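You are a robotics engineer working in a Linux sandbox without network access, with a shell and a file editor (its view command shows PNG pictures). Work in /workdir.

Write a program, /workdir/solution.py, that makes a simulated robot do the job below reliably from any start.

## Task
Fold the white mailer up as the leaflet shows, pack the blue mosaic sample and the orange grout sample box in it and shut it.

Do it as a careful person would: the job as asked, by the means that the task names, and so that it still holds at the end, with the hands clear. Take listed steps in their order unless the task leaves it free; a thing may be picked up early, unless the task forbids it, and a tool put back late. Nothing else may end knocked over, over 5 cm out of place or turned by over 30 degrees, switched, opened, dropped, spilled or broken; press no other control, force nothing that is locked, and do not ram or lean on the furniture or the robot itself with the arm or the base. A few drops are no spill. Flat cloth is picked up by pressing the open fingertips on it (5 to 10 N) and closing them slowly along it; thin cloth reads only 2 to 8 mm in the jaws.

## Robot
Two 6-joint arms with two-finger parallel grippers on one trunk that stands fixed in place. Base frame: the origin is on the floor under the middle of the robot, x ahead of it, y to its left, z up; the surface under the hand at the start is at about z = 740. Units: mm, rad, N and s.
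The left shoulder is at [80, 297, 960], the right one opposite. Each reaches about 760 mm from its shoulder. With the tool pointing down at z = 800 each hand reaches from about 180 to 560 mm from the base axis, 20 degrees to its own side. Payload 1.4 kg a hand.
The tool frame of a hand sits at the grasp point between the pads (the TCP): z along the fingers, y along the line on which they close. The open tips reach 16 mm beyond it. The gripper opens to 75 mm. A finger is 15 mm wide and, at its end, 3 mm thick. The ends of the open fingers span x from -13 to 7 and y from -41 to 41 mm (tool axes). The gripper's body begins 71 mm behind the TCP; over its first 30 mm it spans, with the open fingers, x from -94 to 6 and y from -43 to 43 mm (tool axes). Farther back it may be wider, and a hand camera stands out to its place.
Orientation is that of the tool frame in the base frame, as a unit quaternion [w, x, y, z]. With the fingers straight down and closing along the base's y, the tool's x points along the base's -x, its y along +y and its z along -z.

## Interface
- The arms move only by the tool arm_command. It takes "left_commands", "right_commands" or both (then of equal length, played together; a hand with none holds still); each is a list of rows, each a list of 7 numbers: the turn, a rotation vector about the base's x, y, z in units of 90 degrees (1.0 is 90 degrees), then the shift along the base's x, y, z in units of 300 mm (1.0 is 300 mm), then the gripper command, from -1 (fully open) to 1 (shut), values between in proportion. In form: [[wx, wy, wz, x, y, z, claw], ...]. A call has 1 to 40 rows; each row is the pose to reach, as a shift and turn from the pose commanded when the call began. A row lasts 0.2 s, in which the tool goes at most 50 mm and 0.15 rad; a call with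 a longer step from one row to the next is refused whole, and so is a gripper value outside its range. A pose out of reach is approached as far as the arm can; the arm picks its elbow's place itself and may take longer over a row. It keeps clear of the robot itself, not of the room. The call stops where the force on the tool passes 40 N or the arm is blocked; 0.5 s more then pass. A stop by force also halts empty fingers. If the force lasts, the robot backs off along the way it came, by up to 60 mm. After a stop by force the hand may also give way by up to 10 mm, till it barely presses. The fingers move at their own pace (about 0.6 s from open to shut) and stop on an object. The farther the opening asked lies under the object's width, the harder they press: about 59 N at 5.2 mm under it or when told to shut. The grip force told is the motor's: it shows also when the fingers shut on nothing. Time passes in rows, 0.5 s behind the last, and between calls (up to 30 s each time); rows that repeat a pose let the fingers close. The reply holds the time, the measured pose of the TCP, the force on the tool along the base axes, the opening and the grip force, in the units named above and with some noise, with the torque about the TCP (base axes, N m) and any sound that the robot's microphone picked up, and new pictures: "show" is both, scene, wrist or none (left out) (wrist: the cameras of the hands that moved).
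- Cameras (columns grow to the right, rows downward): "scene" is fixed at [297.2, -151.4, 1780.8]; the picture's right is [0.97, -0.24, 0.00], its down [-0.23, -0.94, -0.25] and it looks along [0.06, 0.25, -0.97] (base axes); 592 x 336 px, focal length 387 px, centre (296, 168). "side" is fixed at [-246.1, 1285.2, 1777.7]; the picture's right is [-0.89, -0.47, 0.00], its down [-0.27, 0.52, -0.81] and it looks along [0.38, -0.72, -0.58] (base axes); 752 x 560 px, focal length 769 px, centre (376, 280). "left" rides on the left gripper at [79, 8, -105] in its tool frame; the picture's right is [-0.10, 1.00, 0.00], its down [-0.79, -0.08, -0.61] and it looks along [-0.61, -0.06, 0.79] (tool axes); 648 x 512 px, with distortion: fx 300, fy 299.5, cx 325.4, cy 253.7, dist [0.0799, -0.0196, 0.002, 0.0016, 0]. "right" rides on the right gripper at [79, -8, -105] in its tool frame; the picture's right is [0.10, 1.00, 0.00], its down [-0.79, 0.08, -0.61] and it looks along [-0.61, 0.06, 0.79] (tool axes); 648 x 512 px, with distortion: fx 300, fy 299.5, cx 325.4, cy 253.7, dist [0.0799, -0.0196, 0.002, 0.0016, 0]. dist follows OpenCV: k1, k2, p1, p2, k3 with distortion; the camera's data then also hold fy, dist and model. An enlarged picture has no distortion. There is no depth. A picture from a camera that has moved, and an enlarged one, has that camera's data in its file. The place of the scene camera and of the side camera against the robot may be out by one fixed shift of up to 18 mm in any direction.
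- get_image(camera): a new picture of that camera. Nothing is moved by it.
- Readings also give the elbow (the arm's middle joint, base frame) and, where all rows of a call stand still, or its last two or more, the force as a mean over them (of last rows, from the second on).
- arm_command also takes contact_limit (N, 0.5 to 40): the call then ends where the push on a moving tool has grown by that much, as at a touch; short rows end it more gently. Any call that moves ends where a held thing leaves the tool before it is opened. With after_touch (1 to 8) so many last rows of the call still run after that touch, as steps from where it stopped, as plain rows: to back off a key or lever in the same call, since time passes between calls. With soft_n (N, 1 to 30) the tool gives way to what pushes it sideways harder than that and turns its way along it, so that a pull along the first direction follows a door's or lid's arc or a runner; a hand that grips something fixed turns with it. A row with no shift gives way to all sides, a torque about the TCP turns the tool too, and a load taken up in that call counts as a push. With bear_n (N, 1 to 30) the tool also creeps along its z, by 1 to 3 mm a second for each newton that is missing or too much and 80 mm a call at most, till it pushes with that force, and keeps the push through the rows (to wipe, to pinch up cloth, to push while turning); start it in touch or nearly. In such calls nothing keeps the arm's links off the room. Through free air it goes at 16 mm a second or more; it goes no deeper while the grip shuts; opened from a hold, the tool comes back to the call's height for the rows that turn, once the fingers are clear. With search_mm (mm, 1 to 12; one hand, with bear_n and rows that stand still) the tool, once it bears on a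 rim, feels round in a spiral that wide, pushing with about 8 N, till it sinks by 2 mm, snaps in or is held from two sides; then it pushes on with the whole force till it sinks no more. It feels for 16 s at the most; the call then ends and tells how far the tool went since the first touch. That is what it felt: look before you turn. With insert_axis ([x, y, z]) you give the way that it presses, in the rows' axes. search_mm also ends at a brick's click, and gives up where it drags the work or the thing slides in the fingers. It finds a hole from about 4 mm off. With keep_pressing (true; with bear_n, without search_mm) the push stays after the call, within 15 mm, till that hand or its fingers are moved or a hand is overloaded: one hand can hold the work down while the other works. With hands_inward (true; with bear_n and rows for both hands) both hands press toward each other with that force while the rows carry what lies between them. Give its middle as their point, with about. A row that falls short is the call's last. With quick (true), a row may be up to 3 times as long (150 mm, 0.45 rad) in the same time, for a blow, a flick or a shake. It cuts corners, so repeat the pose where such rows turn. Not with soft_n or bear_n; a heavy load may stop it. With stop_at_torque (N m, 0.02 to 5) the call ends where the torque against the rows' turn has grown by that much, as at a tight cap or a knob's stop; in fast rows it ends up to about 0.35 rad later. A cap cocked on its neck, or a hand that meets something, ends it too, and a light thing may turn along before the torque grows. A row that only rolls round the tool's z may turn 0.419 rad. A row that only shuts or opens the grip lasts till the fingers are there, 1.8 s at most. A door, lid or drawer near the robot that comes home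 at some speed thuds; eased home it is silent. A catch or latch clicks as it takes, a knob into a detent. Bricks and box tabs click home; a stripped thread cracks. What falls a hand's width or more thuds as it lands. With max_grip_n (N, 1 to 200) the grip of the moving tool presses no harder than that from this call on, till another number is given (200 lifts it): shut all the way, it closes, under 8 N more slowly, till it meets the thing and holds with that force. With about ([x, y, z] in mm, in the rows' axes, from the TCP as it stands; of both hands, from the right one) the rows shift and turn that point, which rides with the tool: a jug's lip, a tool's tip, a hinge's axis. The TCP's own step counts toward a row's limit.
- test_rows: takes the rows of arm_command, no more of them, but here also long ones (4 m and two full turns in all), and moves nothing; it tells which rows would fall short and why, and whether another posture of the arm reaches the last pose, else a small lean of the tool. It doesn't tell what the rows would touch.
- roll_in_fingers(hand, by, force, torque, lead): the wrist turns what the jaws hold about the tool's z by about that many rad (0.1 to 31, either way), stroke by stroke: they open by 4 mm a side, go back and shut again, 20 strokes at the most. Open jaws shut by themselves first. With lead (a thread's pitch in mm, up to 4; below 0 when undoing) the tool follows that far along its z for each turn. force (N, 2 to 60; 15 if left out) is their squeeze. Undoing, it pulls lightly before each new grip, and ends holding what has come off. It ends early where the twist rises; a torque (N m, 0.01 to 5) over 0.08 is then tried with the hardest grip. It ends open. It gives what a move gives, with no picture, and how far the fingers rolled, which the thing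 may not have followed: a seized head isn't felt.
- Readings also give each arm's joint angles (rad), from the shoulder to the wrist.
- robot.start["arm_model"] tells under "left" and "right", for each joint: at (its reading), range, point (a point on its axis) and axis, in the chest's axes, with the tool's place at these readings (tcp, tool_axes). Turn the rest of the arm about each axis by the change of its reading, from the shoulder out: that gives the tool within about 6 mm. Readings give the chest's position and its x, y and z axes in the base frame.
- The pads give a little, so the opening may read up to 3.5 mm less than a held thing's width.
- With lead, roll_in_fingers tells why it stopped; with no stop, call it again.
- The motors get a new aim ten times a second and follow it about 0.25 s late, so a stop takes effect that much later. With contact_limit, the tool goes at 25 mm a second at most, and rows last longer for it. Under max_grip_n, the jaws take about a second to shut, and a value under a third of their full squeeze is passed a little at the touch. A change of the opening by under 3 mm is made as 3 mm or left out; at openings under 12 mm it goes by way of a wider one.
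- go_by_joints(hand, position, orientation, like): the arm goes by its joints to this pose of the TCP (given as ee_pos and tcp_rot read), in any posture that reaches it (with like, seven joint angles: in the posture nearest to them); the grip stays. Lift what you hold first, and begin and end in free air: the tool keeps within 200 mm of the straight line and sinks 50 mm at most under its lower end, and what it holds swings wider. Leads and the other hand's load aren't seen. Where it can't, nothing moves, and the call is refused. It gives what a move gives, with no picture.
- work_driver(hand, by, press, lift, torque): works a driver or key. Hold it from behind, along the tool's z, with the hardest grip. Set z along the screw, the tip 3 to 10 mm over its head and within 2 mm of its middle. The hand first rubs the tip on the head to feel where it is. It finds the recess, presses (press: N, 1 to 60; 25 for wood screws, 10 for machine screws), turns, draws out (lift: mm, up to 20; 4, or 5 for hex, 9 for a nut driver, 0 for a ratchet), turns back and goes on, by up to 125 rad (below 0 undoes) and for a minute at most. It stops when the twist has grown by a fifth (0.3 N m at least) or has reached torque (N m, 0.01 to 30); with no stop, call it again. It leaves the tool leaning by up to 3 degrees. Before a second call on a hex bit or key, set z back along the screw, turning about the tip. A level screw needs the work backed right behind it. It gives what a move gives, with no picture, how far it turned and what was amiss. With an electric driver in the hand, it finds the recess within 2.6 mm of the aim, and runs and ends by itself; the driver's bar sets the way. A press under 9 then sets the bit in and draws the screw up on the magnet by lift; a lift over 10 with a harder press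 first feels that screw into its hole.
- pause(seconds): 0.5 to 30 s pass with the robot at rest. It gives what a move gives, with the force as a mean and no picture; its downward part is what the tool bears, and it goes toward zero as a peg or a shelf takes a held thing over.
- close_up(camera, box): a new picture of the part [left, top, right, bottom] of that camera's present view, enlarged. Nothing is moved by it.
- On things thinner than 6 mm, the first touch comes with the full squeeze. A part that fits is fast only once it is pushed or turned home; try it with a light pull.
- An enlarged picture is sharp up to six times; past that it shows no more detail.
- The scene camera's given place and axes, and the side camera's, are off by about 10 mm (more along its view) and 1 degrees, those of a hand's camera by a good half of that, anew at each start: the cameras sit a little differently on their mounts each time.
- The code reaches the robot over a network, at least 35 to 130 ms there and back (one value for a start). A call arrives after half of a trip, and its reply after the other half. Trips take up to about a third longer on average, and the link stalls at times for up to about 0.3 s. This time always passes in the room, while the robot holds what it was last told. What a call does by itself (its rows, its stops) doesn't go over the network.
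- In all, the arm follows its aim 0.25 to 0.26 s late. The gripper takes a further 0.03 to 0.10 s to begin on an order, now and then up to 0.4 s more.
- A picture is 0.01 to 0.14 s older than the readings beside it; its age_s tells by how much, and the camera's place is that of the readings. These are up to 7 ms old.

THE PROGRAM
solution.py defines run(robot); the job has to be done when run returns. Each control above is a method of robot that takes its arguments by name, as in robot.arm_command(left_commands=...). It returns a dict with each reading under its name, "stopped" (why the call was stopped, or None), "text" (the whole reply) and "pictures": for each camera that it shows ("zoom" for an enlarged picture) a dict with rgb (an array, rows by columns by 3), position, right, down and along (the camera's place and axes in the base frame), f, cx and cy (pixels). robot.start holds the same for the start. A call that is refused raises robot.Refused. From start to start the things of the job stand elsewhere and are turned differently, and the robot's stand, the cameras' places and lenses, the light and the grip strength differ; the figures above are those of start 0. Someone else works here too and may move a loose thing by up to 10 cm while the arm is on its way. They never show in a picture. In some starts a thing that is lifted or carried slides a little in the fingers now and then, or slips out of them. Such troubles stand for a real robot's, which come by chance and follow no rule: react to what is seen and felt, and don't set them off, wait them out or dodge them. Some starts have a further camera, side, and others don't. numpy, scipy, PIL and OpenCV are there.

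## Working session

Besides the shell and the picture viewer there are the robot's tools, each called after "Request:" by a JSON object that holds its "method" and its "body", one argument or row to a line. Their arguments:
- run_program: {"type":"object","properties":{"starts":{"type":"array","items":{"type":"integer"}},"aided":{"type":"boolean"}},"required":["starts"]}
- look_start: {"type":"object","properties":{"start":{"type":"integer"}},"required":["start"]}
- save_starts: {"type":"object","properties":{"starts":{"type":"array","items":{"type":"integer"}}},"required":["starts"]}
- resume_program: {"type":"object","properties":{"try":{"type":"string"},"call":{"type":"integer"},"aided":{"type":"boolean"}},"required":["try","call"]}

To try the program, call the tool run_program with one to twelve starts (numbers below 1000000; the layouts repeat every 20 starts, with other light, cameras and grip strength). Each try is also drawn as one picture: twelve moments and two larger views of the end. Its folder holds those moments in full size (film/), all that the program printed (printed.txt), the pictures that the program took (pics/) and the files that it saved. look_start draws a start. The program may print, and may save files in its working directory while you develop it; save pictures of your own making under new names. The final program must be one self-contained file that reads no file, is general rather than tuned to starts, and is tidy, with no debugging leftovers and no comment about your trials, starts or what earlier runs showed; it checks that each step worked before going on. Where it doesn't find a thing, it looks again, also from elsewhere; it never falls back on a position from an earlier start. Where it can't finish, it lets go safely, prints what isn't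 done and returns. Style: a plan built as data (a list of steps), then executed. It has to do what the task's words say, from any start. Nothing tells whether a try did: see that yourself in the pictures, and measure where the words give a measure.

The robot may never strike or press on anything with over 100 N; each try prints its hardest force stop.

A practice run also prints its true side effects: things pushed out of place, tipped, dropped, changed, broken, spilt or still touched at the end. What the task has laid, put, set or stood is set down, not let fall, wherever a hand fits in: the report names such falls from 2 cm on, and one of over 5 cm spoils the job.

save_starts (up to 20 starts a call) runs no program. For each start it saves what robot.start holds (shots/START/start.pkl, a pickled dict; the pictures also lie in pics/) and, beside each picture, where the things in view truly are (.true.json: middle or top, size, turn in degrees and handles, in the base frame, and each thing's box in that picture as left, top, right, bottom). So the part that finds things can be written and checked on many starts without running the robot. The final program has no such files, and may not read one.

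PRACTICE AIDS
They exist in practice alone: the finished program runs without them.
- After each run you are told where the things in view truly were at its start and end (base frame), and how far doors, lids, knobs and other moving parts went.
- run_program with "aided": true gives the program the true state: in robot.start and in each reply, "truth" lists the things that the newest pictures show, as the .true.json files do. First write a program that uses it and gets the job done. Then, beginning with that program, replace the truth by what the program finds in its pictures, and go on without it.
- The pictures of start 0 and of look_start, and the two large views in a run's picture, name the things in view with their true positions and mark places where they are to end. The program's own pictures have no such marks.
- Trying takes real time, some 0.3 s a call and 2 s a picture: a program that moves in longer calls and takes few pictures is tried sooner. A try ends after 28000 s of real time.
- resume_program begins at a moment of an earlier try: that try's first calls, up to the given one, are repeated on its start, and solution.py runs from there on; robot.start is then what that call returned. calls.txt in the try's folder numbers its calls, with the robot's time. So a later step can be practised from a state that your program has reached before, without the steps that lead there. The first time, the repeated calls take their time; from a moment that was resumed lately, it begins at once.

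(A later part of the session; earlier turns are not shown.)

```bash
cd /workdir/dev; cat box.py job.py
```

```text
# ---------------------------------------------------------------- the mailer as hinged panels

def mailer_panels():
    """name: (parent, a point of its crease, the way from the crease to its far edge, outline on the flat blank)."""
    def band(a, b, half):
        return [(a, -half), (b, -half), (b, half), (a, half)]

    panels = {"floor": (None, (0, 0), (1, 0), band(-64, 64, 103)),
              "front": ("floor", (-64, 0), (-1, 0), band(-126.7, -64, 100)),
              "back": ("floor", (64, 0), (1, 0), band(64, 127, 100)),
              "lid": ("back", (127, 0), (1, 0), band(127, 251, 92)),
              "flap": ("lid", (251, 0), (1, 0), [(251, -87.5), (296, -87.5), (309.5, -73), (309.5, 73), (296, 87.5), (251, 87.5)])}
    ear = [(70, 100), (125, 100), (122.5, 135), (110.2, 159.5), (70, 159.5)]
    wing = [(129.5, 92), (245, 92), (227.5, 146), (183, 146), (165.8, 136.3), (147.5, 122.6), (135.2, 109.5)]
    for side, s in (("left", 1), ("right", -1)):
        for name, parent, crease, outline in (
                ("front ear", "front", 100, [(-x, y) for x, y in ear]), ("back ear", "back", 100, ear), ("wing", "lid", 92, wing),
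                ("outer", "floor", 103, [(-65.5, 103), (65.5, 103), (65.5, 166), (-65.5, 166)]),
                ("top", side + " outer", 166, [(-62, 166), (62, 166), (62, 173), (-62, 173)]),
                ("inner", side + " top", 173, [(-61.5, 173), (61.5, 173), (58.2, 233.6), (-58.2, 233.6)])):
            panels[side + " " + name] = (parent, (0, s * crease), (0, s), [(x, s * y) for x, y in outline])
    return panels


PANELS = mailer_panels()
UP, DOWN = vec(0, 0, 1), vec(0, 0, -1)


def folded(angles):
    """Each panel's turn and shift from the flat blank, in the mailer's frame."""
    frames = {"floor": (np.eye(3), np.zeros(3))}
    for name, (parent, point, way, _) in PANELS.items():
        if parent:
            R0, t0 = frames[parent]
            R, p = rot(cross(vec(*way, 0), UP) * math.radians(angles.get(name, 0))), vec(*point, 1.5)
            frames[name] = R0 @ R, t0 + R0 @ (p - R @ p)
    return frames


def half_planes(outline):
    P = np.array(outline, float)
    N = (np.roll(P, -1, 0) - P)[:, ::-1] * [1, -1]
    N *= np.sign(((P - P.mean(0)) * N).sum(1))[:, None] / np.linalg.norm(N, axis=1)[:, None]
    return N, (N * P).sum(1)


BORDERS = {name: half_planes(panel[3]) for name, panel in PANELS.items()}


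def panel_distance(name, frame_, points):
    Q = (points - frame_[1]) @ frame_[0]
    N, d = BORDERS[name]
    beside, above = (Q[:, :2] @ N.T - d).max(1), np.abs(Q[:, 2] - 1.5) - 1.5
    return np.hypot(np.maximum(beside, 0), np.maximum(above, 0)) + np.minimum(np.maximum(beside, above), 0)


# ---------------------------------------------------------------- the robot as balls

def beads(a, b, radius, count):
    return np.column_stack([np.linspace(a, b, count), np.full(count, radius)])


def finger_balls():
    balls = []
    for depth in (1.5, 4, 7, 10, 14, 18, 23, 28, 34, 41, 49, 58, 68):
        r = np.interp(depth, (0, 16, 36, 56, 66), (3, 6, 12, 22, 27)) / 2
        back = np.interp(depth, (0, 16, 36, 51, 66), (-6, -20, -41, -58, -96))
        balls.append(beads((back + r, r, -depth), (6 - r, r, -depth), r, math.ceil((6 - back) / r / 1.7)))
    return np.vstack(balls)


FINGER = finger_balls()
PALM = np.vstack([beads((-82, y, -96), (-6, y, -96), 14, 5) for y in (-30, -10, 10, 30)]
                 + [beads((-44, 0, -125), (-44, 0, -200), 29, 5), beads((0, 0, -134), (65, 0, -134), 7, 6)])


def fingers(gap):
    finger = FINGER + [0, gap / 2, 0, 0]
    return np.vstack([finger, finger * [1, -1, 1, 1]])


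def arm_balls(side, q, gap):
    """Balls (x, y, z, radius) that fill the hand and the arm; the two fingers come first."""
    tip, R, P, A = chain(side, q)
    tool = np.vstack([fingers(gap), PALM, [85, 8 if side == "left" else -8, -134, 22]])
    tool[:, :3] = tip + tool[:, :3] @ R.T
    return np.vstack([tool, beads(P[4] - 20 * A[4], P[4] + 65 * A[4], 30, 5),
                      beads(P[3], 0.6 * P[3] + 0.4 * P[4] + 40 * A[4], 32, 3), beads(P[3], P[2], 32, 9)])


def block_distance(points, low, high):
    d = np.maximum(vec(*low) - points, points - vec(*high))
    return np.linalg.norm(np.maximum(d, 0), axis=1) + np.minimum(d.max(1), 0)


def trunk_room(balls):
    return block_distance(balls[:, :3], (-100, -450, 795), (160, 450, 860)) - balls[:, 3] - 15


class Mailer:
    """Where the mailer lies (x, y, heading), how far each crease is folded, and how far its left side is tilted up."""

    def __init__(self, place, angles=(), tilt=0.0):
        self.place, self.angles, self.tilt = np.array(place, float), {**dict.fromkeys(PANELS, 0.0), **dict(angles)}, tilt

    def but(self, angles=(), **changes):
        return Mailer(**{**vars(self), **changes, "angles": {**self.angles, **dict(angles)}})

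    def way(self, *v):
        return rz(self.place[2]) @ vec(*v)

    def at(self, *p):
        return vec(*self.place[:2], TABLE) + self.way(*p)

    def locate(self, point):
        return (point - self.at(0, 0, 0)) @ rz(self.place[2])

    def axes(self, x, y, spin):
        """Tool axes: the wrist leans x degrees toward the lid and y to the left; the camera is turned by spin from the lid's side."""
        return rz(self.place[2]) @ ry(x) @ rx(-y) @ frame(DOWN, (cosd(spin), sind(spin), 0))

    def frames(self):
        B, T, edge = rz(self.place[2]), rx(self.tilt), vec(0, -103 * np.sign(self.tilt), 1.5)
        return {name: (B @ T @ R, self.at(*(edge + T @ (t - edge)))) for name, (R, t) in folded(self.angles).items()}


class Crease:
    """Places and tool axes round a panel's crease; angles count from the panel lying flat."""

    def __init__(self, mailer, name):
        parent, point, way, outline = PANELS[name]
        R, t = mailer.frames()[parent]
        self.width = ((np.array(outline) - point) @ way).max()
        self.stiffness = np.ptp(np.array(outline) @ np.abs(way[::-1])) * 0.0218
        self.origin, self.out, self.up = R @ vec(*point, 1.5) + t, R @ vec(*way, 0), R[:, 2]
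        self.along = R @ vec(abs(way[1]), abs(way[0]), 0)

    def ray(self, angle):
        return self.out * cosd(angle) + self.up * sind(angle)

    def at(self, along, radius, angle=0, above=0):
        return self.origin + along * self.along + radius * self.ray(angle) + above * self.ray(angle + 90)

    def axes(self, roll, lean, flip):
        """Jaws across the crease: square to a panel at the angle roll, leaning along the crease."""
        y, z = flip * self.ray(roll), -cosd(lean) * self.ray(roll + 90) - sind(lean) * self.along
        return np.column_stack([cross(y, z), y, z])

    def locate(self, point):
        d = point - self.origin
        return d @ self.along, d @ self.out, d @ self.up

    def angle_of(self, way):
        return (math.degrees(math.atan2(way @ self.up, way @ self.out)) + 90) % 360 - 90


# ---------------------------------------------------------------- moving among the things

OTHER = {"left": "right", "right": "left"}
SIGN = {"left": 1, "right": -1, "back": 1, "front": -1}
PARK = {"left": vec(0.9, -0.1, 1.5, 1.3, 0, 0), "right": vec(-0.9, -0.1, 1.5, 1.3, 0, 0)}
DEPTH = np.r_[-FINGER[:, 2], -FINGER[:, 2], np.full(len(PALM) + 18, 200.0)]
NO_PUSH = np.zeros(6)


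def wrench(*loads):
    """The push of forces that act at offsets from the middle of the fingertips."""
    return np.r_[sum(f for _, f in loads), sum(cross(r, f) for r, f in loads)]


class Bench(Rig):
    """The robot with what it knows of the things on the table."""

    def __init__(self, robot):
        super().__init__(robot)
        self.mailer, self.held, self.leaflet, self.board = None, None, 2000.0, None
        self.dice = np.random.default_rng(0)

    def balls(self, side, q=None, jaws=None):
        hand = self.hands[side]
        q = hand.q if q is None else q
        return arm_balls(side, q + hand.drift(q, hand.error), hand.gap if jaws is None else jaws)

    def rooms(self, side, q, jaws, frames, other, touching=()):
        """The room that each ball of an arm has to each thing."""
        balls = self.balls(side, q, jaws)
        P, r = balls[:, :3], balls[:, 3]
        rooms = {"table": P[:, 2] - TABLE - r,
                 "trunk": trunk_room(balls),
                 "leaflet": (self.leaflet - P[:, 0]) * 0.8 + (P[:, 2] - TABLE) * 0.6 - r}
        if self.board is not None:
            rooms["samples"] = block_distance(P, self.board - (90, 70, 50), self.board + (90, 70, 0)) - r
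        if other is not None:
            rooms["other arm"] = (cdist(P, other[:, :3]) - other[:, 3]).min(1) - r - 15
        for name, frame_ in frames.items():
            rooms[name] = panel_distance(name, frame_, P) - r + 1000 * (DEPTH < 200) * (name in touching)
        return rooms

    def margin(self, side, tip, R, jaws, mailer, touching=(), other=None):
        """How safely a hand can work in this pose, in mm; parts near the fingertips need less room."""
        q = self.hands[side].posture(tip, R)
        if slack(q) < 0:
            return -100 + 100 * max(slack(q), -1), "reach"
        scale, deep = np.clip(80 / DEPTH, 1, 4), DEPTH > 12
        rooms = self.rooms(side, q, jaws, mailer.frames(), other, touching)
        bend = math.pi + math.atan2(60, 245) - q[2], q[2] - 0.6
        return min((100 * min(slack(q), *bend), "reach"), *(((room * scale)[deep].min(), name) for name, room in rooms.items()))

    def choose(self, side, options, poses, touching=(), enough=18):
        """The first option whose poses (tip, axes, jaws, mailer) leave enough room, else the roomiest."""
        best, other = (-1e9, None, None), self.balls(OTHER[side])
        for option in options:
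            worst = (1e9, None)
            for pose in poses(*option):
                worst = min(worst, self.margin(side, *pose, touching, other))
                if worst[0] <= best[0]:
                    break
            if worst[0] > best[0]:
                best = (*worst, option)
            if best[0] >= enough:
                break
        if best[0] < -6:
            raise Trouble("the %s hand has no room to work (%s)" % (side, best[1]))
        self.chosen = best
        return best[2]

    def route(self, side, goal, jaws):
        """Postures that lead to the goal through free air."""
        hand, frames, other = self.hands[side], self.mailer.frames(), self.balls(OTHER[side])
        reach = vec(450, 450, 400, 260, 190, 110)

        def room(q):
            return min(r.min() for r in self.rooms(side, q, jaws, frames, other).values())

        def length(a, b):
            return np.linalg.norm((b - a) * reach)

        ends = [(q, room(q) - 2) for q in (hand.q, goal)]

        def free(a, b, wanted):
            t, total = 0.0, length(a, b) + 1e-6
            while t < 1:
                q = a + t * (b - a)
                spare = room(q) - min(wanted, *(r + 0.03 * length(q, end) for end, r in ends))
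                if spare < 0:
                    return False
                t += max(8, 0.8 * spare) / total
            return True

        for wanted in (28, 18, 10):
            if free(hand.q, goal, wanted):
                return [goal]
            shares, spreads = self.dice.uniform(-0.1, 1.1, (260, 1)), self.dice.uniform(0.1, 0.7, (260, 1))
            vias = hand.q + shares * (goal - hand.q) + spreads * (self.dice.normal(size=(260, 6)) * 0.6 + (0, -0.4, -0.5, 0, 0, 0))
            vias = sorted(np.clip(vias, Q_MIN + 0.15, Q_MAX - 0.15), key=lambda q: length(hand.q, q) + length(q, goal))
            firsts, lasts = [], []
            for q in (q for q in vias if q[2] > 0.7 and room(q) > wanted):
                first, last = free(hand.q, q, wanted), free(q, goal, wanted)
                if first and last:
                    return [q, goal]
                for way in [[q, b] for b in lasts[:6] if first] + [[a, q] for a in firsts[:6] if last]:
                    if free(*way, wanted):
                        return way + [goal]
                firsts, lasts = firsts + [q] * first, lasts + [q] * last
        raise Trouble("the %s hand finds no free way" % side)

    def fly(self, side, tip, R, jaws, **options):
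        q = self.hands[side].posture(tip, R)
        if slack(q) < 0:
            raise Trouble("the %s hand cannot reach %s" % (side, np.round(tip)))
        self.swing(side, self.route(side, q, max(jaws, self.hands[side].gap)), jaws, **options)
        self.hands[side].goal = tip, R

    def park(self, side):
        if np.abs(self.hands[side].q - PARK[side]).max() > 0.1:
            self.swing(side, self.route(side, PARK[side], self.hands[side].gap))

    def go(self, side, *stops, **options):
        self.move({side: stops}, **options)

    def wait(self, seconds):
        self.call("pause", seconds=seconds)

    def let_go(self, side, jaws, back):
        """Opens the jaws where they stand and draws the hand back by that vector."""
        self.anchor(side)
        self.go(side, (None, None, jaws, NO_PUSH), rest=2)
        hand = self.hands[side]
        tip, R = hand.goal
        ends = [(tip + back, rot(share * cross(R[:, 2], DOWN)) @ R) for share in (0, 0.15, 0.3, 0.5)]
        self.go(side, next((end for end in ends if slack(hand.posture(*end)) > 0.03), (tip + back / 3, R)), step=20, rest=0)

    def carry(self, side, name):
        """Notes how the hand holds a wall, so that its readings tell where the mailer is."""
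        (tip, R), (F, t) = self.hands[side].pose(), self.mailer.frames()[name]
        self.held = side, name, R.T @ F, R.T @ (t - tip)

    def feel(self):
        """Updates the mailer's place from the hand that holds it."""
        side, name, F, t = self.held
        tip, R = self.hands[side].pose()
        _, point, way, _ = PANELS[name]
        F, t, hinge, along = R @ F, tip + R @ t, vec(*point, 1.5), cross(UP, vec(*way, 0))
        heading = math.degrees(math.atan2(cross(along, F @ along)[2], along @ F @ along))
        place = vec(*(F @ hinge + t - rz(heading) @ hinge)[:2], heading)
        angle = Crease(Mailer(place), name).angle_of(F @ vec(*way, 0))
        self.mailer = self.mailer.but({name: angle} if name == "front" else {}, place=place)
        return self.mailer

    def holding(self, mailer, press=0.0):
        """The holding hand's stop for that state of the mailer, bearing on the wall's foot with press."""
        _, name, F0, t0 = self.held
        (F, t), crease = mailer.frames()[name], Crease(mailer, name)
        R = F @ F0.T
        tip = t - R @ t0
        spring = cross(crease.out, UP) * crease.stiffness * 40 * (name == "front")
        return tip, R, None, wrench((crease.at(0.7 * crease.locate(tip)[0], 0) - tip, press * DOWN)) + np.r_[0, 0, 0, spring]
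```

```bash
cd /workdir/dev; cat folds.py
```

```text
# ---------------------------------------------------------------- folding

FLIPS = (1, -1)
CARD = 3.0
PIN = 12.0


def jaw(crease, roll, inner, gap):
    """The middle of the fingertips when the one on the crease's inner side stands at inner."""
    return inner + crease.ray(roll) * gap / 2


def pinch_ear(bench, wall):
    """Lifts the wall's left ear off the table: one fingertip pins the card, the other bears on the ear's edge."""
    side, name, along, slant, top = "left", "left %s ear" % wall, 90 * SIGN[wall], -2.5, 34
    hand, crease = bench.hands[side], Crease(bench.mailer, name)
    lean, flip = bench.choose(side, product((0, -10, 10, -20, 20), FLIPS), lambda lean, flip: [
        (jaw(crease, a, crease.at(along, -3, 0, 3), 66), crease.axes(a, lean, flip), 66, bench.mailer) for a in (slant, top)], PANELS)

    def stop(inner, roll, gap, jaws=None, pin=0.0, rest=0.0, pull=0.0):
        half = crease.ray(roll) * gap / 2
        return inner + half, crease.axes(roll, lean, flip), jaws, wrench((-half, pin * DOWN), (half, rest * DOWN - pull * crease.out))

    def inner():
        return hand.pose()[0] - crease.ray(slant) * hand.gap / 2

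    bench.fly(side, *stop(crease.at(along, -3, 0, 45), slant, 66)[:2], 66)
    bench.go(side, stop(crease.at(along, -3, 0, 9), slant, 66))
    bench.settle(side, within=0.8)
    if not bench.touch(side, DOWN, 15, 4):
        raise Trouble("the blank was not felt")
    bench.go(side, stop(inner(), slant, 66, None, 22, 3))
    while hand.grip < 2 and hand.jaws > 55:
        bench.go(side, (None, None, hand.jaws - 3.2), rest=3)
    bench.go(side, (None, None, None, stop(inner(), slant, 62, None, 24, 2, 6)[3]))
    if hand.grip < 10:
        bench.go(side, (None, None, hand.jaws - 3.2), rest=3)
    bench.note("squeeze", side)
    pivot = inner()
    bench.go(side, *[stop(pivot, a, hand.gap, None, 22, -0.5, 6) for a in range(1, top + 1, 3)], turn=1.6)
    bench.note("rolled", side)
    bench.wait(3)
    bench.let_go(side, WIDE, 40 * crease.ray(top + 60))
    bench.look({name: 17})
    if bench.mailer.angles[name] < 9:
        raise Trouble("the ear did not come up")


def raise_wall(bench, wall, top, place):
    """Takes the raised ear by its edges and turns the wall up with it; on the way the blank slides to place."""
    side, along, slant, start = "left", 127, -3.0, bench.mailer
    hand, far = bench.hands[side], max(0, place[0] - start.place[0]) * (wall == "back")
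    carry = 22 + far / 7
    share = [(slant, 0), (12, 0), (22, 0.3 if far > 40 else 0), (carry + 1, 1), (top, 1)]
    course = [(a, np.interp(a, *zip(*share))) for a in np.arange(slant, 22, 4)]
    course += [(np.interp(t, [s for _, s in share[2:4]], [22, carry + 1]), t) for t in np.linspace(share[2][1], 1, 8)]
    course += [(a, 1) for a in np.linspace(carry + 1, top, 8)[1:]]

    def stage(roll, t):
        mailer = start.but({wall: roll - slant}, place=start.place + t * (place - start.place))
        return Crease(mailer, wall), mailer

    def poses(lean, flip):
        for roll, t in course[::-4]:
            crease, mailer = stage(roll, t)
            yield crease.at(along, 33, roll - slant, 3), crease.axes(roll, lean, flip), 56, mailer

    lean, flip = bench.choose(side, product((0, 10, -10, 20, -20), FLIPS), poses, (wall, "left %s ear" % wall, "left outer", "left wing"))
    crease = Crease(start, wall)
    R = crease.axes(slant, lean, flip)
    bench.fly(side, crease.at(along, 32, 0, 55), R, 70)
    bench.go(side, (crease.at(along, 32, 0, 9), R))
    bench.settle(side)
    if not bench.touch(side, DOWN, 15, 4):
        raise Trouble("the blank was not felt")
    height = crease.locate(hand.pose()[0])[2]
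    bench.go(side, (crease.at(along, 32.5, 0, height), R, 0, 3 * DOWN), rest=3, max_grip_n=50)
    bench.note("edge grip", side)
    if not 51 < hand.gap < 58:
        raise Trouble("the ear is not between the fingers")
    _, radius, height = crease.locate(hand.pose()[0])
    stops = []
    for roll, t in course[1:]:
        crease, _ = stage(roll, t)
        stops.append((crease.at(along, radius, roll - slant, height), crease.axes(roll, lean, flip), None,
                      wrench((-30 * crease.ray(roll), (1.5 + 4 * max(0, roll - carry) / 40) * DOWN))))
    bench.go(side, *stops, step=8, turn=3)
    bench.settle(side, within=2)
    bench.note("raised", side)
    bench.mailer = stage(top, 1)[1]
    bench.look(moved=12)
    if bench.mailer.angles[wall] < 0.8 * top:
        raise Trouble("the %s wall did not come up" % wall)


def pin_floor(bench):
    """Holds the floor down with the left hand's fingertips."""
    side, mailer = "left", bench.mailer
    spot = mailer.at(-25, 10, CARD)
    option = bench.choose(side, product((-25, -15, -35), (15, 30), (180, 225)), lambda *option: [
        (spot, mailer.axes(*option), 0, mailer.but({"back": a})) for a in (mailer.angles["back"], 108)], ("floor",))
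    bench.fly(side, spot + 40 * UP, mailer.axes(*option), 0)
    bench.go(side, (spot + 5 * UP,), (spot, None, None, 15 * DOWN), step=20)


def bend_back_wall(bench):
    """Takes the lid by its wing and bends the back wall so far over that it stands upright by itself afterwards."""
    side, hand, now = "right", bench.hands["right"], bench.mailer.angles["back"]
    crease = Crease(bench.mailer, "back")
    along, radius, lean = bench.choose(side, [(-106, 103, -69), (-108, 100, -66), (-108, 110, -72), (-100, 100, -72)], lambda along, radius, lean: [
        (crease.at(along, radius, a), crease.axes(a - 90, lean, -1), CARD, bench.mailer.but({"back": a})) for a in (now, 149)],
        ("lid", "right wing"), 14)
    tip, R = crease.at(along, radius, now), crease.axes(now - 90, lean, -1)
    bench.fly(side, tip - 62 * R[:, 2], R, 34)
    bench.go(side, (tip,), step=20)
    bench.settle(side)
    bench.go(side, (None, None, 0), rest=3, max_grip_n=200)
    bench.note("wing grip", side)
    if hand.gap < 1:
        raise Trouble("the wing is not between the fingers")
    along, *way = crease.locate(hand.pose()[0])
    radius = math.hypot(*way)
    bench.let_go("left", WIDE, 50 * unit(0.25 * UP - bench.hands["left"].pose()[1][:, 2]))
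    pin_floor(bench)
    bench.look(moved=15)
    crease = Crease(bench.mailer, "back")

    def stop(angle, torque, lid=0):
        hinge, across = crease.at(-90, 63, angle), torque / 63
        tip = crease.at(along, 63, angle) + (radius - 63) * crease.ray(angle + lid)
        down = np.interp(angle, (70, 95, 110, 130, 150), (1, 6, 2 * across, 0.9 * across, 0.45 * across))
        return tip, crease.axes(angle + lid - 90, lean, -1), None, wrench((hinge - tip, across * crease.ray(angle + 90) - down * crease.ray(angle)))

    def bending(angle):
        return 1.75 * angle + 75 + 38 * max(0, angle - 136)

    for a in (62, 75, 90, 104):
        bench.go(side, stop(a, bending(a)), step=10, turn=4)
    bench.let_go("left", 0, bench.mailer.way(-50, 130, 60))
    bench.park("left")
    for a in (115, 127, 138, 144, 149):
        bench.go(side, stop(a, bending(a)), step=10, turn=4)
    bench.wait(6)
    bench.truth("held", ["scene"])
    bench.go(side, *[stop(a, 4.4 * (a - 88), -5 * (a < 95)) for a in range(140, 89, -10)], step=10, turn=4)
    bench.note("back", side); bench.truth("", ["scene"])
    bench.let_go(side, 30, -62 * hand.pose()[1][:, 2])
    bench.look({"back": 87, "lid": -4})


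def take_wall(bench, side):
    """Takes the front wall by its faces; the other hand then lets go."""
    hand, mailer, s = bench.hands[side], bench.mailer, SIGN[side]
    crease, now = Crease(mailer, "front"), mailer.angles["front"]
    options = product((66, 72, 60), (15, 20, 10), (-1,)) if side == "left" else product((-68, -62), (-40, -30, -50), FLIPS)
    along, lean, flip = bench.choose(side, options, lambda along, lean, flip: [
        (crease.at(along, 36, a) - back * crease.axes(a - 90, lean, flip)[:, 2], crease.axes(a - 90, lean, flip), jaws, mailer.but({"front": a}))
        for a, jaws, back in [(now, 28, 0), (now, 28, 50), (90, CARD, 0)]], ("front", "right front ear"), 11)
    tip, R = crease.at(along, 36, now), crease.axes(now - 90, lean, flip)
    bench.fly(side, tip - 50 * R[:, 2], R, 28)
    bench.go(side, (tip,), step=20)
    bench.settle(side)
    bench.go(side, (None, None, 0), rest=3, max_grip_n=50)
    bench.note("face grip", side)
    if hand.gap < 1:
        raise Trouble("the front wall is not between the fingers")
    tip, R = hand.goal = hand.pose()
    now = crease.angle_of(R[:, 1] * np.sign(R[:, 1] @ crease.ray(now + 90))) - 90
    shift = -(tip - crease.origin) @ crease.ray(now + 90) / sind(now)
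    bench.mailer = mailer.but({"front": now}, place=mailer.place + shift * crease.out * (1, 1, 0))
    bench.carry(side, "front")
    bench.go(side, bench.holding(bench.mailer, 3))
    helper = bench.hands[OTHER[side]]
    bench.let_go(helper.side, min(helper.gap + 20, WIDE), 50 * unit(0.25 * UP - helper.pose()[1][:, 2]))
    bench.note("taken %.0f shift %.1f" % (now, shift), side)


def slide(bench, place, angle=None):
    """Slides the floor to place while the held front wall turns to that angle; then bears down so that the floor stays there."""
    side, start = bench.held[0], bench.feel()
    hand, first = bench.hands[side], start.angles["front"]
    stages = [start.but({"front": first + t * ((angle or first) - first)}, place=start.place + t * (place - start.place)) for t in np.linspace(0, 1, 9)]
    bench.go(side, *[bench.holding(stage, 3) for stage in stages], step=12, turn=4)
    bench.settle(side, within=2)
    for _ in range(3):
        height = hand.pose()[0][2]
        hand.goal, hand.way = (hand.pose()[0], hand.goal[1]), np.zeros(6)
        bench.go(side, (None, None, None, bench.holding(stages[-1], PIN)[3]))
        if hand.pose()[0][2] > height - 1.5:
            break
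    hand.goal = hand.pose()[0], hand.goal[1]
    bench.feel()
    bench.carry(*bench.held[:2])
    bench.note("pinned", side)


def tip_on(mailer, name, along, radius, R):
    """Where the shut fingertips stand when they touch the panel's outer face there."""
    crease, angle = Crease(mailer, name), mailer.angles[name]
    way, balls = crease.ray(angle + 90), fingers(0)
    balls = balls[balls[:, 2] > -5]
    return crease.at(along, radius, angle, -CARD / 2) - way * (balls[:, :3] @ R.T @ way + balls[:, 3]).max()


def folding(mailer, name, lever):
    """The force that folds the panel on, at that distance from its crease."""
    crease, angle = Crease(mailer, name), mailer.angles[name]
    return crease.ray(angle + 90) * crease.stiffness * (0.4 * max(angle, 0) + 17) / lever


EAR_LEANS = {"left back ear": {0: (-10, 32, 247), 105: (-15, 30, 247), 150: (-42, 30, 247)},
             "left front ear": {0: (12, 30, 265)},
             "right back ear": {0: (5, -58, 190), 105: (-45, -45, 135), 145: (-45, -30, 112)},
             "right front ear": {0: (-25, -45, 270), 105: (0, -45, 247), 145: (0, -32, 228)}}


def fold_ear(bench, side, wall):
    """Pushes an ear in by its foot, so far that it springs back only to square."""
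    mailer, name = bench.feel(), "%s %s ear" % (side, wall)
    first, leans = mailer.angles[name], EAR_LEANS[name]

    def stop(angle, *change):
        stage = mailer.but({name: angle})
        R = mailer.axes(*[np.interp(angle, list(leans), lean) + c for lean, c in zip(zip(*leans.values()), change)])
        height = np.interp(angle, (0, 95, 150), (17, 27, 14))
        return tip_on(stage, name, SIGN[wall] * (64 + height), 42, R), R, 0, folding(stage, name, 42), stage

    def entry(*change):
        tip, R = stop(first, *change)[:2]
        tip = tip - 11 * Crease(mailer, name).ray(first + 90)
        return tip - 50 * R[:, 2], tip, R

    angles = [first + 10, 35, 60, 85, 105, 122, 138, 150, 155]
    change = bench.choose(side, product((0, 7, -7), (0, 7, -7), (0, 12, -12)), lambda *change: [
        (tip, R, 0, stage) for tip, R, _, _, stage in (stop(a, *change) for a in angles[::-1])]
        + [(tip, entry(*change)[2], 0, mailer) for tip in entry(*change)[:2]], (name,), 14)
    above, behind, R = entry(*change)
    bench.fly(side, above, R, 0)
    bench.go(side, (behind,), step=20, rest=0)
    bench.track(side, [stop(a, *change)[:4] for a in angles], 2, step=12)
    bench.truth("ear", ["scene"])
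    bench.wait(5)
    bench.go(side, *[(*stop(a, *change)[:3], NO_PUSH) for a in (135, 115, 95)], step=12, rest=0)
    bench.let_go(side, 0, -75 * stop(95, *change)[1][:, 2])
    bench.look({name: 91})
    if bench.mailer.angles[name] < 72:
        raise Trouble("the %s does not stay in" % name)


def stand_back_wall(bench):
    """Presses the left back ear down by its top edge, which draws the back wall upright."""
    side, name, mailer = "left", "left back ear", bench.feel()
    first, last = (Crease(mailer.but({"back": a}), name).at(123, 28, mailer.angles[name]) for a in (mailer.angles["back"], 93))
    R = mailer.axes(*bench.choose(side, product((-20, -27), (0, 8), (270, 260)), lambda *option: [
        (last, mailer.axes(*option), 0, mailer.but({"back": 93}))], (name,), 14))
    bench.fly(side, first + 25 * UP, R, 0)
    bench.go(side, (first + 4 * UP,), step=20)
    bench.settle(side)
    bench.go(side, (first, None, None, DOWN), (last, None, None, mailer.way(-1.2, 0, -3)), step=4, rest=2)
    bench.note("stood", side); bench.truth("stood", ["scene"])
    bench.let_go(side, 0, mailer.way(-12, 0, 40))
    bench.look({"back": 89})
    if bench.mailer.angles["back"] < 84:
        raise Trouble("the back wall does not stand upright")


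def roll_side(bench, side):
    """Gets under the tilted side and sweeps it up; then one finger backs the outer wall and the other rolls the inner wall in."""
    holder, hand, s = OTHER[side], bench.hands[side], SIGN[side]
    parts = outer, top, inner, *_ = [side + " " + name for name in ("outer", "top", "inner", "front ear", "back ear")]

    def stop(rise, curl, along, lean, flip):
        share = np.interp(curl, (0, 24, 111, 158, 180), (0, 12, 99, 99, 67))
        stage = bench.mailer.but({outer: rise, top: share, inner: curl - share}, tilt=0)
        crease = Crease(stage, outer)
        upper = Crease(stage, inner).at(along, np.interp(curl, (100, 150), (41, 47)), curl - share, -3.5)
        if curl < 50:
            roll, gap, backing = -56, np.interp(rise, (30, 80), (0, 70)), 0
            force = unit(folding(stage, inner, 1)) * np.linalg.norm(folding(stage, outer, 100))
        else:
            _, out, up = crease.locate(upper)
            roll = np.interp(curl, (125, 155, 180), (0, 9, 5)) - math.degrees(math.atan2(max(0, up - 38), 3 - out))
            gap = (3 - out) / cosd(roll) + max(0, sind(roll)) * (64 - up) - CARD
            force = unit(folding(stage, inner, 1)) * np.interp(curl, (50, 110, 160), (1.8, 3.3, 3.8))
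            backing = np.interp(curl, (50, 140), (1.5, 3.5))
        half = crease.ray(roll) * (gap + CARD) / 2
        return upper + half, crease.axes(roll, lean, flip), gap, wrench((-half, force), (half, -backing * crease.out)), stage

    def entry(along, lean, flip):
        crease = Crease(flat, outer)
        return [(crease.at(along, out, 0, up), crease.axes(-56, lean, flip), 0) for out, up in ((160, 60), (140, 37), (99, 35))]

    course = [(rise, 0.3 * rise) for rise in (28, 41, 54, 66, 78, 90)] + [(90, curl) for curl in (40, 55, 70, 85, 100, 115, 130, 145, 158)]
    flat = bench.feel()
    bench.go(holder, bench.holding(flat), bench.holding(flat.but(tilt=13 * s)), step=5, turn=2)
    bench.settle(holder)
    flat = bench.feel()
    option = bench.choose(side, product((-8, -2), (-29, -33, -36), (s,)), lambda *option: [(*pose, flat) for pose in entry(*option)] + [
        (tip, R, gap, stage) for tip, R, gap, _, stage in (stop(*key, *option) for key in course[::-2])], parts, 14)
    bench.mailer = flat.but(tilt=13 * s)
    bench.fly(side, *entry(*option)[0])
    bench.go(side, *entry(*option)[1:], step=12, rest=0)
    bench.truth("under", ["scene"])
    bench.mailer = flat
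    bench.move({holder: [bench.holding(flat), bench.holding(flat, PIN)], side: [(None, None, None, UP)]}, step=5, turn=2)
    bench.feel()
    bench.track(side, [stop(*key, *option)[:4] for key in course], 2, step=12)
    tip, R, _, _, stage = stop(90, 180, *option)
    bench.go(side, (tip, R, 0, NO_PUSH), step=20, rest=5, max_grip_n=20)
    bench.note("closed", side); bench.truth("closed", ["scene"])
    if hand.gap > 11.5:
        bench.go(side, (None, None, 0), rest=3, max_grip_n=200)
    bench.mailer = stage.but({top: 69, inner: 111})
    if hand.gap > 11.5:
        raise Trouble("the %s inner wall is not down" % side)


def seat_side(bench, side):
    """Presses the rolled wall down with the palm, while the jaws keep its tabs over their slots, till both click."""
    hand, wanted = bench.hands[side], bench.clicks + 2
    crease = Crease(bench.mailer, side + " outer")
    R = crease.axes(0, -47, SIGN[side])

    def press(height, force, jaws=None):
        tip = crease.at(16, crease.locate(hand.pose()[0])[1], 0, height)
        bench.go(side, (tip, R, jaws, wrench((-55 * crease.along, force * DOWN))), step=10, turn=4, rest=2)
        bench.note("press %d" % force, side); bench.truth("", ["scene"])

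    for _ in range(3):
        bench.go(side, (None, None, 15, NO_PUSH), max_grip_n=200)
        press(25, 0)
        bench.go(side, (None, None, 0), rest=6, max_grip_n=6)
        for force in (9, 14, 19):
            press(16, force)
        height = crease.locate(hand.pose()[0])[2]
        for force in (18, 23, 27, 31):
            if bench.clicks < wanted:
                press(height - 1, force, 16)
        press(height, 2)
        if bench.clicks >= wanted:
            bench.mailer = bench.mailer.but({side + " top": 88, side + " inner": 92})
            return
    raise Trouble("the %s tabs do not click" % side)


def hold_side(bench, side):
    """Leaves the mailer to the hand that has just rolled that side; the other hand lets go."""
    hand, helper = bench.hands[side], bench.hands[OTHER[side]]
    crease = Crease(bench.mailer, side + " outer")
    bench.go(side, (crease.at(-6, crease.locate(hand.pose()[0])[1], 0, 23), crease.axes(0, -29, SIGN[side]), 15, NO_PUSH), step=10, turn=4, max_grip_n=200)
    bench.go(side, (None, None, 0), rest=3)
    bench.let_go(helper.side, 28, 75 * unit(0.5 * UP - helper.pose()[1][:, 2]))
    bench.anchor(side)
    tip, R = hand.goal
    across = R[:, 1] * np.sign(R[:, 1] @ bench.mailer.way(0, 1, 0))
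    heading = math.degrees(math.atan2(-across[0], across[1]))
    foot = rz(heading) @ vec(bench.mailer.locate(tip)[0], SIGN[side] * 99.6, 0)
    bench.mailer = bench.mailer.but(place=(*(tip - foot)[:2], heading))
    bench.carry(side, side + " outer")
    bench.note("holds", side); bench.truth("holds", ["scene"])
```

```bash
cd /workdir/dev; cat close.py dev2.py x1.py mk2.sh o.sh
```

```text
# ---------------------------------------------------------------- packing and shutting

SAMPLES = {"blue mosaic sample": dict(size=vec(105, 50, 17), grip=16, across=35),
           "orange grout sample box": dict(size=vec(90, 46, 18), grip=9, across=-35)}


def release(bench, side):
    """Lets go of a wall and takes the hand out of the way."""
    hand = bench.hands[side]
    bench.go(side, (hand.pose()[0], hand.pose()[1], None, NO_PUSH), rest=0, max_grip_n=200)
    bench.let_go(side, min(hand.gap + 18, WIDE), 80 * unit(UP - hand.pose()[1][:, 2]))
    if bench.held and bench.held[0] == side:
        bench.held = None


def pack(bench, name):
    """Takes a sample by its long sides and sets it down on the mailer's floor."""
    side, hand, kind = "right", bench.hands["right"], SAMPLES[name]
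    width, offset, lean = kind["size"][1], -8, -25

    def grasp(foot, heading, lift=0):
        spot = Mailer((*foot[:2], heading))
        return spot.at(offset, 0, foot[2] - TABLE + 6.5 + lift), spot.axes(lean, 0, 180)

    foot, heading = bench.samples[name]
    turns = sorted(((heading + 90) % 180 - 90 + k for k in (0, 180, -180)), key=lambda a: abs(a - 60))
    heading, = bench.choose(side, product(turns), lambda a: [(*grasp(foot, a, 50), WIDE, bench.mailer)], (), 5)
    bench.fly(side, *grasp(foot, heading, 60), WIDE)
    bench.go(side, grasp(foot, heading, 20), step=20)
    bench.settle(side)
    bench.go(side, grasp(foot, heading), step=8)
    bench.settle(side)
    bench.go(side, (None, None, 0), rest=5, max_grip_n=kind["grip"])
    bench.note("sample grip", side)
    if abs(hand.gap - width) > 5:
        raise Trouble("the %s is not between the fingers" % name)
    mailer = bench.mailer
    goal, square = mailer.at(3, kind["across"], CARD), mailer.place[2]
    beside = mailer.at(-20, -165, foot[2] - TABLE)
    bench.go(side, grasp(foot, heading, 30), grasp(beside, square, 30), grasp(beside, square, 68),
             grasp(mailer.at(-20, kind["across"], CARD), square, 77), grasp(goal, square, 74), step=25)
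    bench.settle(side)
    bench.note("over the box", side); bench.truth("over", ["scene"])
    bench.go(side, grasp(goal, square, 10), step=15)
    bench.settle(side)
    bench.go(side, (*grasp(goal, square, -1), None, 3 * DOWN), step=4, rest=2)
    bench.note("set down", side)
    bench.let_go(side, width + 12, mailer.way(-12, 0, 85))
    bench.look()


def pin_wall(bench, side):
    """Holds the mailer down with the fingertips on top of that side wall."""
    mailer, s = bench.mailer, SIGN[side]
    spot = mailer.at(-35, s * 101.5, 67)
    R = mailer.axes(*bench.choose(side, product((0, -15), (s * 25, s * 35), (180 + s * 60, 180 + s * 40)), lambda *option: [
        (spot, mailer.axes(*option), 0, mailer)], [side + " " + name for name in ("outer", "top", "inner")]))
    bench.fly(side, spot + 30 * UP, R, 0)
    bench.go(side, (spot + 6 * UP,), step=15)
    bench.settle(side)
    bench.go(side, (spot, None, None, 20 * DOWN), rest=2)
    bench.note("pin", side)
    if bench.hands[side].pose()[0][2] < spot[2] - 8:
        raise Trouble("the %s wall is not under the fingers" % side)


def fold_wing(bench, side):
    """One finger pushes the wing round while the other backs the lid, so far that the wing springs back only to square."""
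    hand, mailer, name = bench.hands[side], bench.mailer, side + " wing"
    crease = Crease(mailer, name)

    def stop(angle, lean, yaw):
        stage = mailer.but({name: angle})
        forward, inward = crease.ray(90 - yaw), crease.ray(180 - yaw)
        R = frame(sind(lean) * inward - cosd(lean) * crease.along, cosd(lean) * inward + sind(lean) * crease.along)
        pusher = crease.at(199, 40, angle, -2) - forward * np.interp(angle, (40, 100), (3.5, 0))
        gap = max(0, (pusher - crease.origin) @ crease.up + np.interp(angle, (95, 115), (6, 1.5)))
        force = folding(stage, name, 40)
        backing = -min(0, force @ crease.up) * crease.up
        return pusher - forward * gap / 2, R, gap, wrench((forward * gap / 2, force), (-forward * gap / 2, backing)), stage

    def entry(*option):
        tip, R = stop(0, *option)[:2]
        return tip - 14 * crease.up - 45 * R[:, 2], tip - 14 * crease.up, R

    angles = [10, 30, 50, 70, 90, 105, 120, 135, 147, 157]
    option = bench.choose(side, product((55, 62, 48), (0, 6, -6)), lambda *option: [
        (tip, R, gap, stage) for tip, R, gap, _, stage in (stop(a, *option) for a in angles[::-2])]
        + [(tip, entry(*option)[2], 0, mailer) for tip in entry(*option)[:2]], (name, "lid"), 16)
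    outside, behind, R = entry(*option)
    bench.fly(side, outside, R, 0)
    bench.go(side, (behind,), step=20, rest=0)
    bench.track(side, [stop(a, *option)[:4] for a in angles], 2, step=12)
    bench.wait(5)
    bench.note("wing", side); bench.truth("wing", ["scene"])
    tip, R, gap, _, _ = stop(100, *option)
    bench.go(side, (stop(135, *option)[0], R, stop(135, *option)[2], NO_PUSH), (tip, R, gap + 14), step=12)
    bench.go(side, (tip - 60 * R[:, 2],), step=20, rest=0)
    bench.look({name: 93})
    if bench.mailer.angles[name] < 87:
        raise Trouble("the %s does not stay in" % name)


def fold_flap(bench):
    """Takes the tuck flap by its faces and folds it only a little past square, so that it stays springy and holds the lid later."""
    side, hand, mailer = "right", bench.hands["right"], bench.mailer

    def stop(angle, along, radius, lean):
        stage = mailer.but({"flap": angle, "lid": mailer.angles["lid"] - angle / 10})
        crease = Crease(stage, "flap")
        return crease.at(along, radius, angle), crease.axes(angle - 90, lean, -1), None, np.r_[0, 0, 0, cross(crease.ray(angle), folding(stage, "flap", 1))], stage

    option = bench.choose(side, product((-66,), (36,), (-72, -78, -66)), lambda *option: [
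        (tip, R, CARD, stage) for tip, R, _, _, stage in (stop(a, *option) for a in (100, 50, 0))], ("flap",), 16)
    tip, R = stop(0, *option)[:2]
    bench.fly(side, tip - 55 * R[:, 2], R, 46)
    bench.go(side, (tip,), step=20)
    bench.go(side, (None, None, 0), rest=3, max_grip_n=200)
    bench.note("flap grip", side)
    if hand.gap < 1:
        raise Trouble("the flap is not between the fingers")
    bench.go(side, *[stop(a, *option)[:4] for a in range(20, 101, 20)], step=12, turn=5)
    bench.note("flap", side); bench.truth("flap", ["scene"])
    bench.go(side, (*stop(80, *option)[:3], NO_PUSH), stop(60, *option)[:2], step=12, turn=5)
    bench.let_go(side, 30, -60 * hand.pose()[1][:, 2])
    bench.look({"flap": 58, "lid": mailer.angles["lid"] - 6})
    if bench.mailer.angles["flap"] < 45:
        raise Trouble("the flap does not stay folded")


def shut_lid(bench):
    """Leads the lid down by its flap, tucks the flap in behind the front wall and presses the lid home."""
    side, hand, mailer, radius = "right", bench.hands["right"], bench.mailer, 32
    upright = 90 - mailer.angles["back"]

    def stop(lid, flap, along, *lean):
        stage, R = mailer.but({"lid": lid + upright, "flap": flap}), mailer.axes(*lean)
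        crease, hinge = Crease(stage, "flap"), Crease(stage, "lid")
        normal = crease.stiffness * (min(flap, 100) + 0.4 * max(0, flap - 100) - 43) / radius
        drag = (hinge.stiffness * (17 + 0.4 * lid) - normal * (radius + 124 * cosd(flap))) / (124 * sind(flap))
        return tip_on(stage, "flap", along, radius, R), R, 0, normal * crease.ray(flap + 90) + drag * crease.ray(flap), stage

    first = mailer.angles["lid"] - upright, mailer.angles["flap"]
    course = [(first[0] / 2 + 10, first[1] + 3), (20, 68), (34, 76), (46, 87), (55, 98), (60, 104), (65, 104), (71, 102)]
    option = bench.choose(side, product((15, 0), (-45, -38), (-30, -20), (210, 225)), lambda *option: [
        (tip, R, 0, stage) for tip, R, _, _, stage in (stop(*key, *option) for key in [first, *course[1::2]])], ("flap",), 14)
    tip, R, _, _, stage = stop(*first, *option)
    outward = Crease(stage, "flap").ray(first[1] - 90)
    bench.fly(side, tip + 30 * outward, R, 0)
    bench.go(side, (tip + 5 * outward,), step=15)
    bench.settle(side)
    bench.track(side, [stop(*key, *option)[:4] for key in course], 2, step=12)
    bench.let_go(side, 0, mailer.way(-25, 0, 15))
    bench.look({"lid": 69 + upright, "flap": 95})
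    lid = Crease(bench.mailer, "lid")
    angle = bench.mailer.angles["lid"]
    bench.go(side, (lid.at(option[0], 150, angle, -25),), (lid.at(option[0], 108, angle, -22),), step=20)
    for force in (4, 9, 15):
        bench.go(side, *[(lid.at(option[0], 108, a, -5), None, None, force * DOWN) for a in (82, 91 + upright)[force > 4:]], step=10, rest=2)
        bench.note("press", side); bench.truth("press", ["scene"])
    bench.let_go(side, 0, 60 * UP)
    bench.look({"lid": 90 + upright, "flap": 88})


import pickle, base64, zlib, builtins, traceback
np.set_printoptions(precision=1,suppress=True,linewidth=190)
def print(*a,**k):
    with open('out.txt','a') as f: builtins.print(*a,file=f)
KEYS={'front wall':'front','back wall':'back','lid':'lid','tuck flap':'flap','lid flap':'flap','flap':'flap'}
for _s in('left','right'): KEYS.update({_s+' front ear':_s+' front ear',_s+' back ear':_s+' back ear',_s+' outer wall':_s+' outer',_s+' wall top':_s+' top',_s+' inner wall':_s+' inner',_s+' lid wing':_s+' wing'})
def short(angles): return ' '.join(''.join(w[0] for w in k.split()).upper()+('l' if k=='flap' else '')+'=%.1f'%v for k,v in sorted(angles.items()) if abs(v)>2)
class Dev(BASE if 'BASE' in globals() else Bench):
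    n=0; pics=False; clicks=0
    def call(s,name,**a):
        r=Rig.call(s,name,**a); s.n+=1
        if name in('arm_command','pause'):
            odd=[l for l in r['text'].split('\n') if l and not l.startswith(('left_','right_','t:','chest','left joints','right joints','stops so far'))]
            if odd: print('TEXT',s.n,odd,r['stopped'],r['left_ft_force'],r['right_ft_force'])
        return r
    def choose(s,side,*a,**k):
        o=Bench.choose(s,side,*a,**k); print('   choose',side,'%.0f'%s.chosen[0],s.chosen[1:]); return o
    def note(s,tag,side):
        x=s.hands[side]; p,R=x.pose(); B=rz(s.mailer.place[2])
        print(s.n,'  ',tag,side[0],'tip',B.T@(p-s.mailer.at(0,0,0)),'err',B.T@(p-x.goal[0]),'rot',np.degrees(B.T@rotvec(R@x.goal[1].T)),'F',B.T@x.felt(),'gap',x.gap,'grip',x.grip)
    verbose=False
    def peek(s):
        if s.verbose: s.truth('',['scene'])
    def zoom(s,cam,P,mm):
        c=s.views[cam]; Q=(P-c['position'])@axes_of(c); u,v=project(c,Q); H,W=c['shape'][:2]; b=min(H/2,c['f']*mm/Q[2]/2); a=b*W/H
        u=np.clip(u,a,W-a); v=np.clip(v,b,H-b)
        return s.call('close_up',camera=cam,box=[int(u-a),int(v-b),int(u+a),int(v+b)])
    def truth(s,tag='',cams=None,mm=430):
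        if 'MOCK' in globals(): return
        T={}; s.shots={}
        for cam in cams or list(s.views):
            r=s.zoom(cam,s.mailer.at(30,0,70),mm); T.update({t['name']:t for t in r.get('truth',[])}); s.shots[cam]=r['pictures'].get('zoom')
        ang={KEYS.get(n[13:],n):t['now'] for n,t in T.items() if 'now' in t}; m=T.get('white mailer'); place=None; s.T=T
        if m:
            place=vec(*m['centre'][:2],m['yaw']+90); f=Mailer((0,0,0),{**s.mailer.angles,**ang}).frames(); A=[];Bs=[]
            for n,t in T.items():
                k=KEYS.get(n[13:]); mid={'front':(-95.4,0),'back':(95.5,0),'lid':(189,0),'outer':(0,134.5),'top':(0,169.5),'inner':(0,204)}.get(k and k.split()[-1])
                if mid and abs(ang.get(k,0))<3: A.append((f[k][0]@vec(mid[0],mid[1]*(-1 if 'right' in k else 1),1.5)+f[k][1])[:2]); Bs.append(t['centre'][:2])
            if len(A)>=2:
                A=np.array(A+[(0,0)]); Bs=np.array(Bs+[m['centre'][:2]]); a=A-A.mean(0); b=Bs-Bs.mean(0); yaw=np.degrees(np.arctan2((a[:,0]*b[:,1]-a[:,1]*b[:,0]).sum(),(a*b).sum()))
                if abs(yaw-place[2])<1: place[2]=yaw
            if not hasattr(s,'bias'): s.bias=s.mailer.place-place; s.pivot=place[:2].copy()
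            place=vec(*s.toframe(vec(*place[:2],0))[:2],place[2]+s.bias[2])
        print(s.n,'t=%.0f'%s.reply.get('t',0),tag,'box',place,'off',None if m is None else (place-s.mailer.place,m['centre'][2],m['tilt']),short(ang))
        return place,ang
    def toframe(s,p):
        o=vec(*getattr(s,'pivot',(397,145)),0); return o+vec(*s.bias[:2],0)+rz(s.bias[2])@(vec(*p)-o)
    def look(s,expect=(),moved=4):
        s.mailer=s.mailer.but(expect)
        if 'MOCK' in globals(): return
        prior=s.mailer; place,ang=s.truth('look',list(s.views))
        s.mailer=s.mailer.but(ang,place=s.mailer.place if place is None else place)
        s.spot()
        if getattr(s,'held',None): s.carry(*s.held[:2])
        for h in s.hands: s.shots[h]=s.call('get_image',camera=h)['pictures'][h]
        pickle.dump(dict(shots=s.shots,prior=(prior.place,prior.angles),true=(s.mailer.place,s.mailer.angles),expect=dict(expect),bias=s.bias,hands={h:dict(x.__dict__) for h,x in s.hands.items()},T=s.T),open('look_%03d.pkl'%s.n,'wb'))
    def spot(s):
        if 'MOCK' in globals():
            T={t['name']:t for t in s.robot.start['truth']}; s.samples={n:(vec(*T[n]['centre'][:2],752),T[n]['yaw']) for n in SAMPLES}; return
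        if not hasattr(s,'samples'): s.samples={}
        for n,k in SAMPLES.items():
            if n in s.T:
                t=s.T[n]; s.samples[n]=(s.toframe(t['centre'])-k['size'][2]/2*UP,t['yaw']+s.bias[2]); p=s.mailer.locate(s.samples[n][0])
                if abs(p[1])<130: print('    ',n,p,'%.0f'%(s.samples[n][1]-s.mailer.place[2]),t.get('tilt'))
    def save(s,tag):
        d={k:v for k,v in s.__dict__.items() if k not in('robot','reply','hands','shots','T','dice','mailer')}; d['hands']={h:dict(x.__dict__) for h,x in s.hands.items()}; d['mailer']=(s.mailer.place,s.mailer.angles)
        pickle.dump(d,open('state_%s.pkl'%tag,'wb')); print('SAVED',tag,'call',s.n)
def dev(robot):
    if 'STATE' in globals():
        g=Dev.__new__(Dev); d=pickle.loads(zlib.decompress(base64.b64decode(STATE))); g.__dict__.update(d); g.robot=robot; g.reply=robot.start; g.dice=np.random.default_rng(0); g.mailer=Mailer(*d['mailer'])
        for h,v in d['hands'].items():
            x=Hand.__new__(Hand); x.__dict__.update(v); g.hands[h]=x
        return g
    g=Dev(robot)
    g.views={k:{**{a:b for a,b in v.items() if a!='rgb'},'shape':v['rgb'].shape} for k,v in g.views.items()}
    T={t['name']:t for t in robot.start['truth']}; m=T['white mailer']; place=vec(*m['centre'][:2],m['yaw']+90); g.mailer=Mailer(place)
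    g.leaflet=max(g.mailer.at(309,y,0)[0] for y in(-80,80))+10
    g.board=vec(*np.mean([T[n]['centre'][:2] for n in('blue mosaic sample','orange grout sample box')],0),772)
    if 'MOCK' in globals():
        g.samples={n:(vec(*T[n]['centre'][:2],752),T[n]['yaw']) for n in SAMPLES}; g.park('right'); return g
    rng=np.random.default_rng(1); shots={h:[] for h in SHOULDER}; DN=np.diag([-1.,1,-1])
    for h,o in (('right','left'),('left','right')):
        g.park(o); x=g.hands[h]
        while len(shots[h])<8:
            p=g.mailer.at(rng.uniform(-90,90),rng.uniform(-130,130),rng.uniform(60,120))
            R=rz(np.degrees(np.arctan2(*(p-SHOULDER[h])[1::-1])))@ry(rng.uniform(-40,25))@rx(rng.uniform(-35,35))@rz(rng.uniform(-100,100))@DN
            cam=p+R@vec(79,0,-121); al=R@vec(-0.61,0,0.79)
            if al[2]>-0.65 or g.margin(h,p,R,75,g.mailer)[0]<15: continue
            hit=rz(-g.mailer.place[2])@(cam+al*(740-cam[2])/al[2]-g.mailer.at(0,0,0))
            if abs(hit[1])>150 or not -90<hit[0]<200: continue
            g.fly(h,p,R,75,show='wrist'); sh=shot_of(x,g.reply['pictures'][h],g.mailer.place)
            if sh: shots[h].append(sh); g.mailer.place=adjust(g,{k:v for k,v in shots.items() if v},g.mailer.place)
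            else: print('no fit')
        print(h,'%.2f'%x.misfit,x.error[:6]*1e3,x.error[6:9],g.mailer.place)
    g.look(); g.save('cal')
    return g
def run(robot):
    g=dev(robot)
    try: exp(g)
    except Exception as e: print(traceback.format_exc()[-500:])
def exp(g):
    g.truth('',mm=800); g.spot()
    seat_side(g,'right'); hold_side(g,'left'); g.look()
    g.park('right'); slide(g,vec(366,98,14)); release(g,'left'); g.park('left'); g.look(); g.truth('',mm=800); g.spot(); g.save('j')
    for n in SAMPLES: pack(g,n)
    g.save('k')
    fold_flap(g); g.save('l')
    g.verbose=True
    pin_wall(g,'right'); fold_wing(g,'left'); release(g,'right'); g.save('m')
    pin_wall(g,'left'); fold_wing(g,'right'); g.save('n')
    shut_lid(g); release(g,'left'); g.look(); g.wait(10); g.look(); g.save('o')
#!/bin/bash
# mk2.sh exp.py [state.pkl]
cd /workdir/dev; cat core.py vis.py rig.py calib.py box.py job.py folds.py close.py dev2.py $1 > /workdir/solution.py
if [ -n "$2" ]; then python3 -c "
import sys,base64,zlib,pickle
b=open('$2','rb').read(); print('resume at call',pickle.loads(b)['n'],file=sys.stderr); print('STATE=%r'%base64.b64encode(zlib.compress(b)))" >> /workdir/solution.py; fi
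python3 -m py_compile /workdir/solution.py
#!/bin/bash
cd /workdir; cat $(dev/last.sh)/out.txt | sed 's/off (array(.*]), / /' | cut -c1-${1:-190}
```

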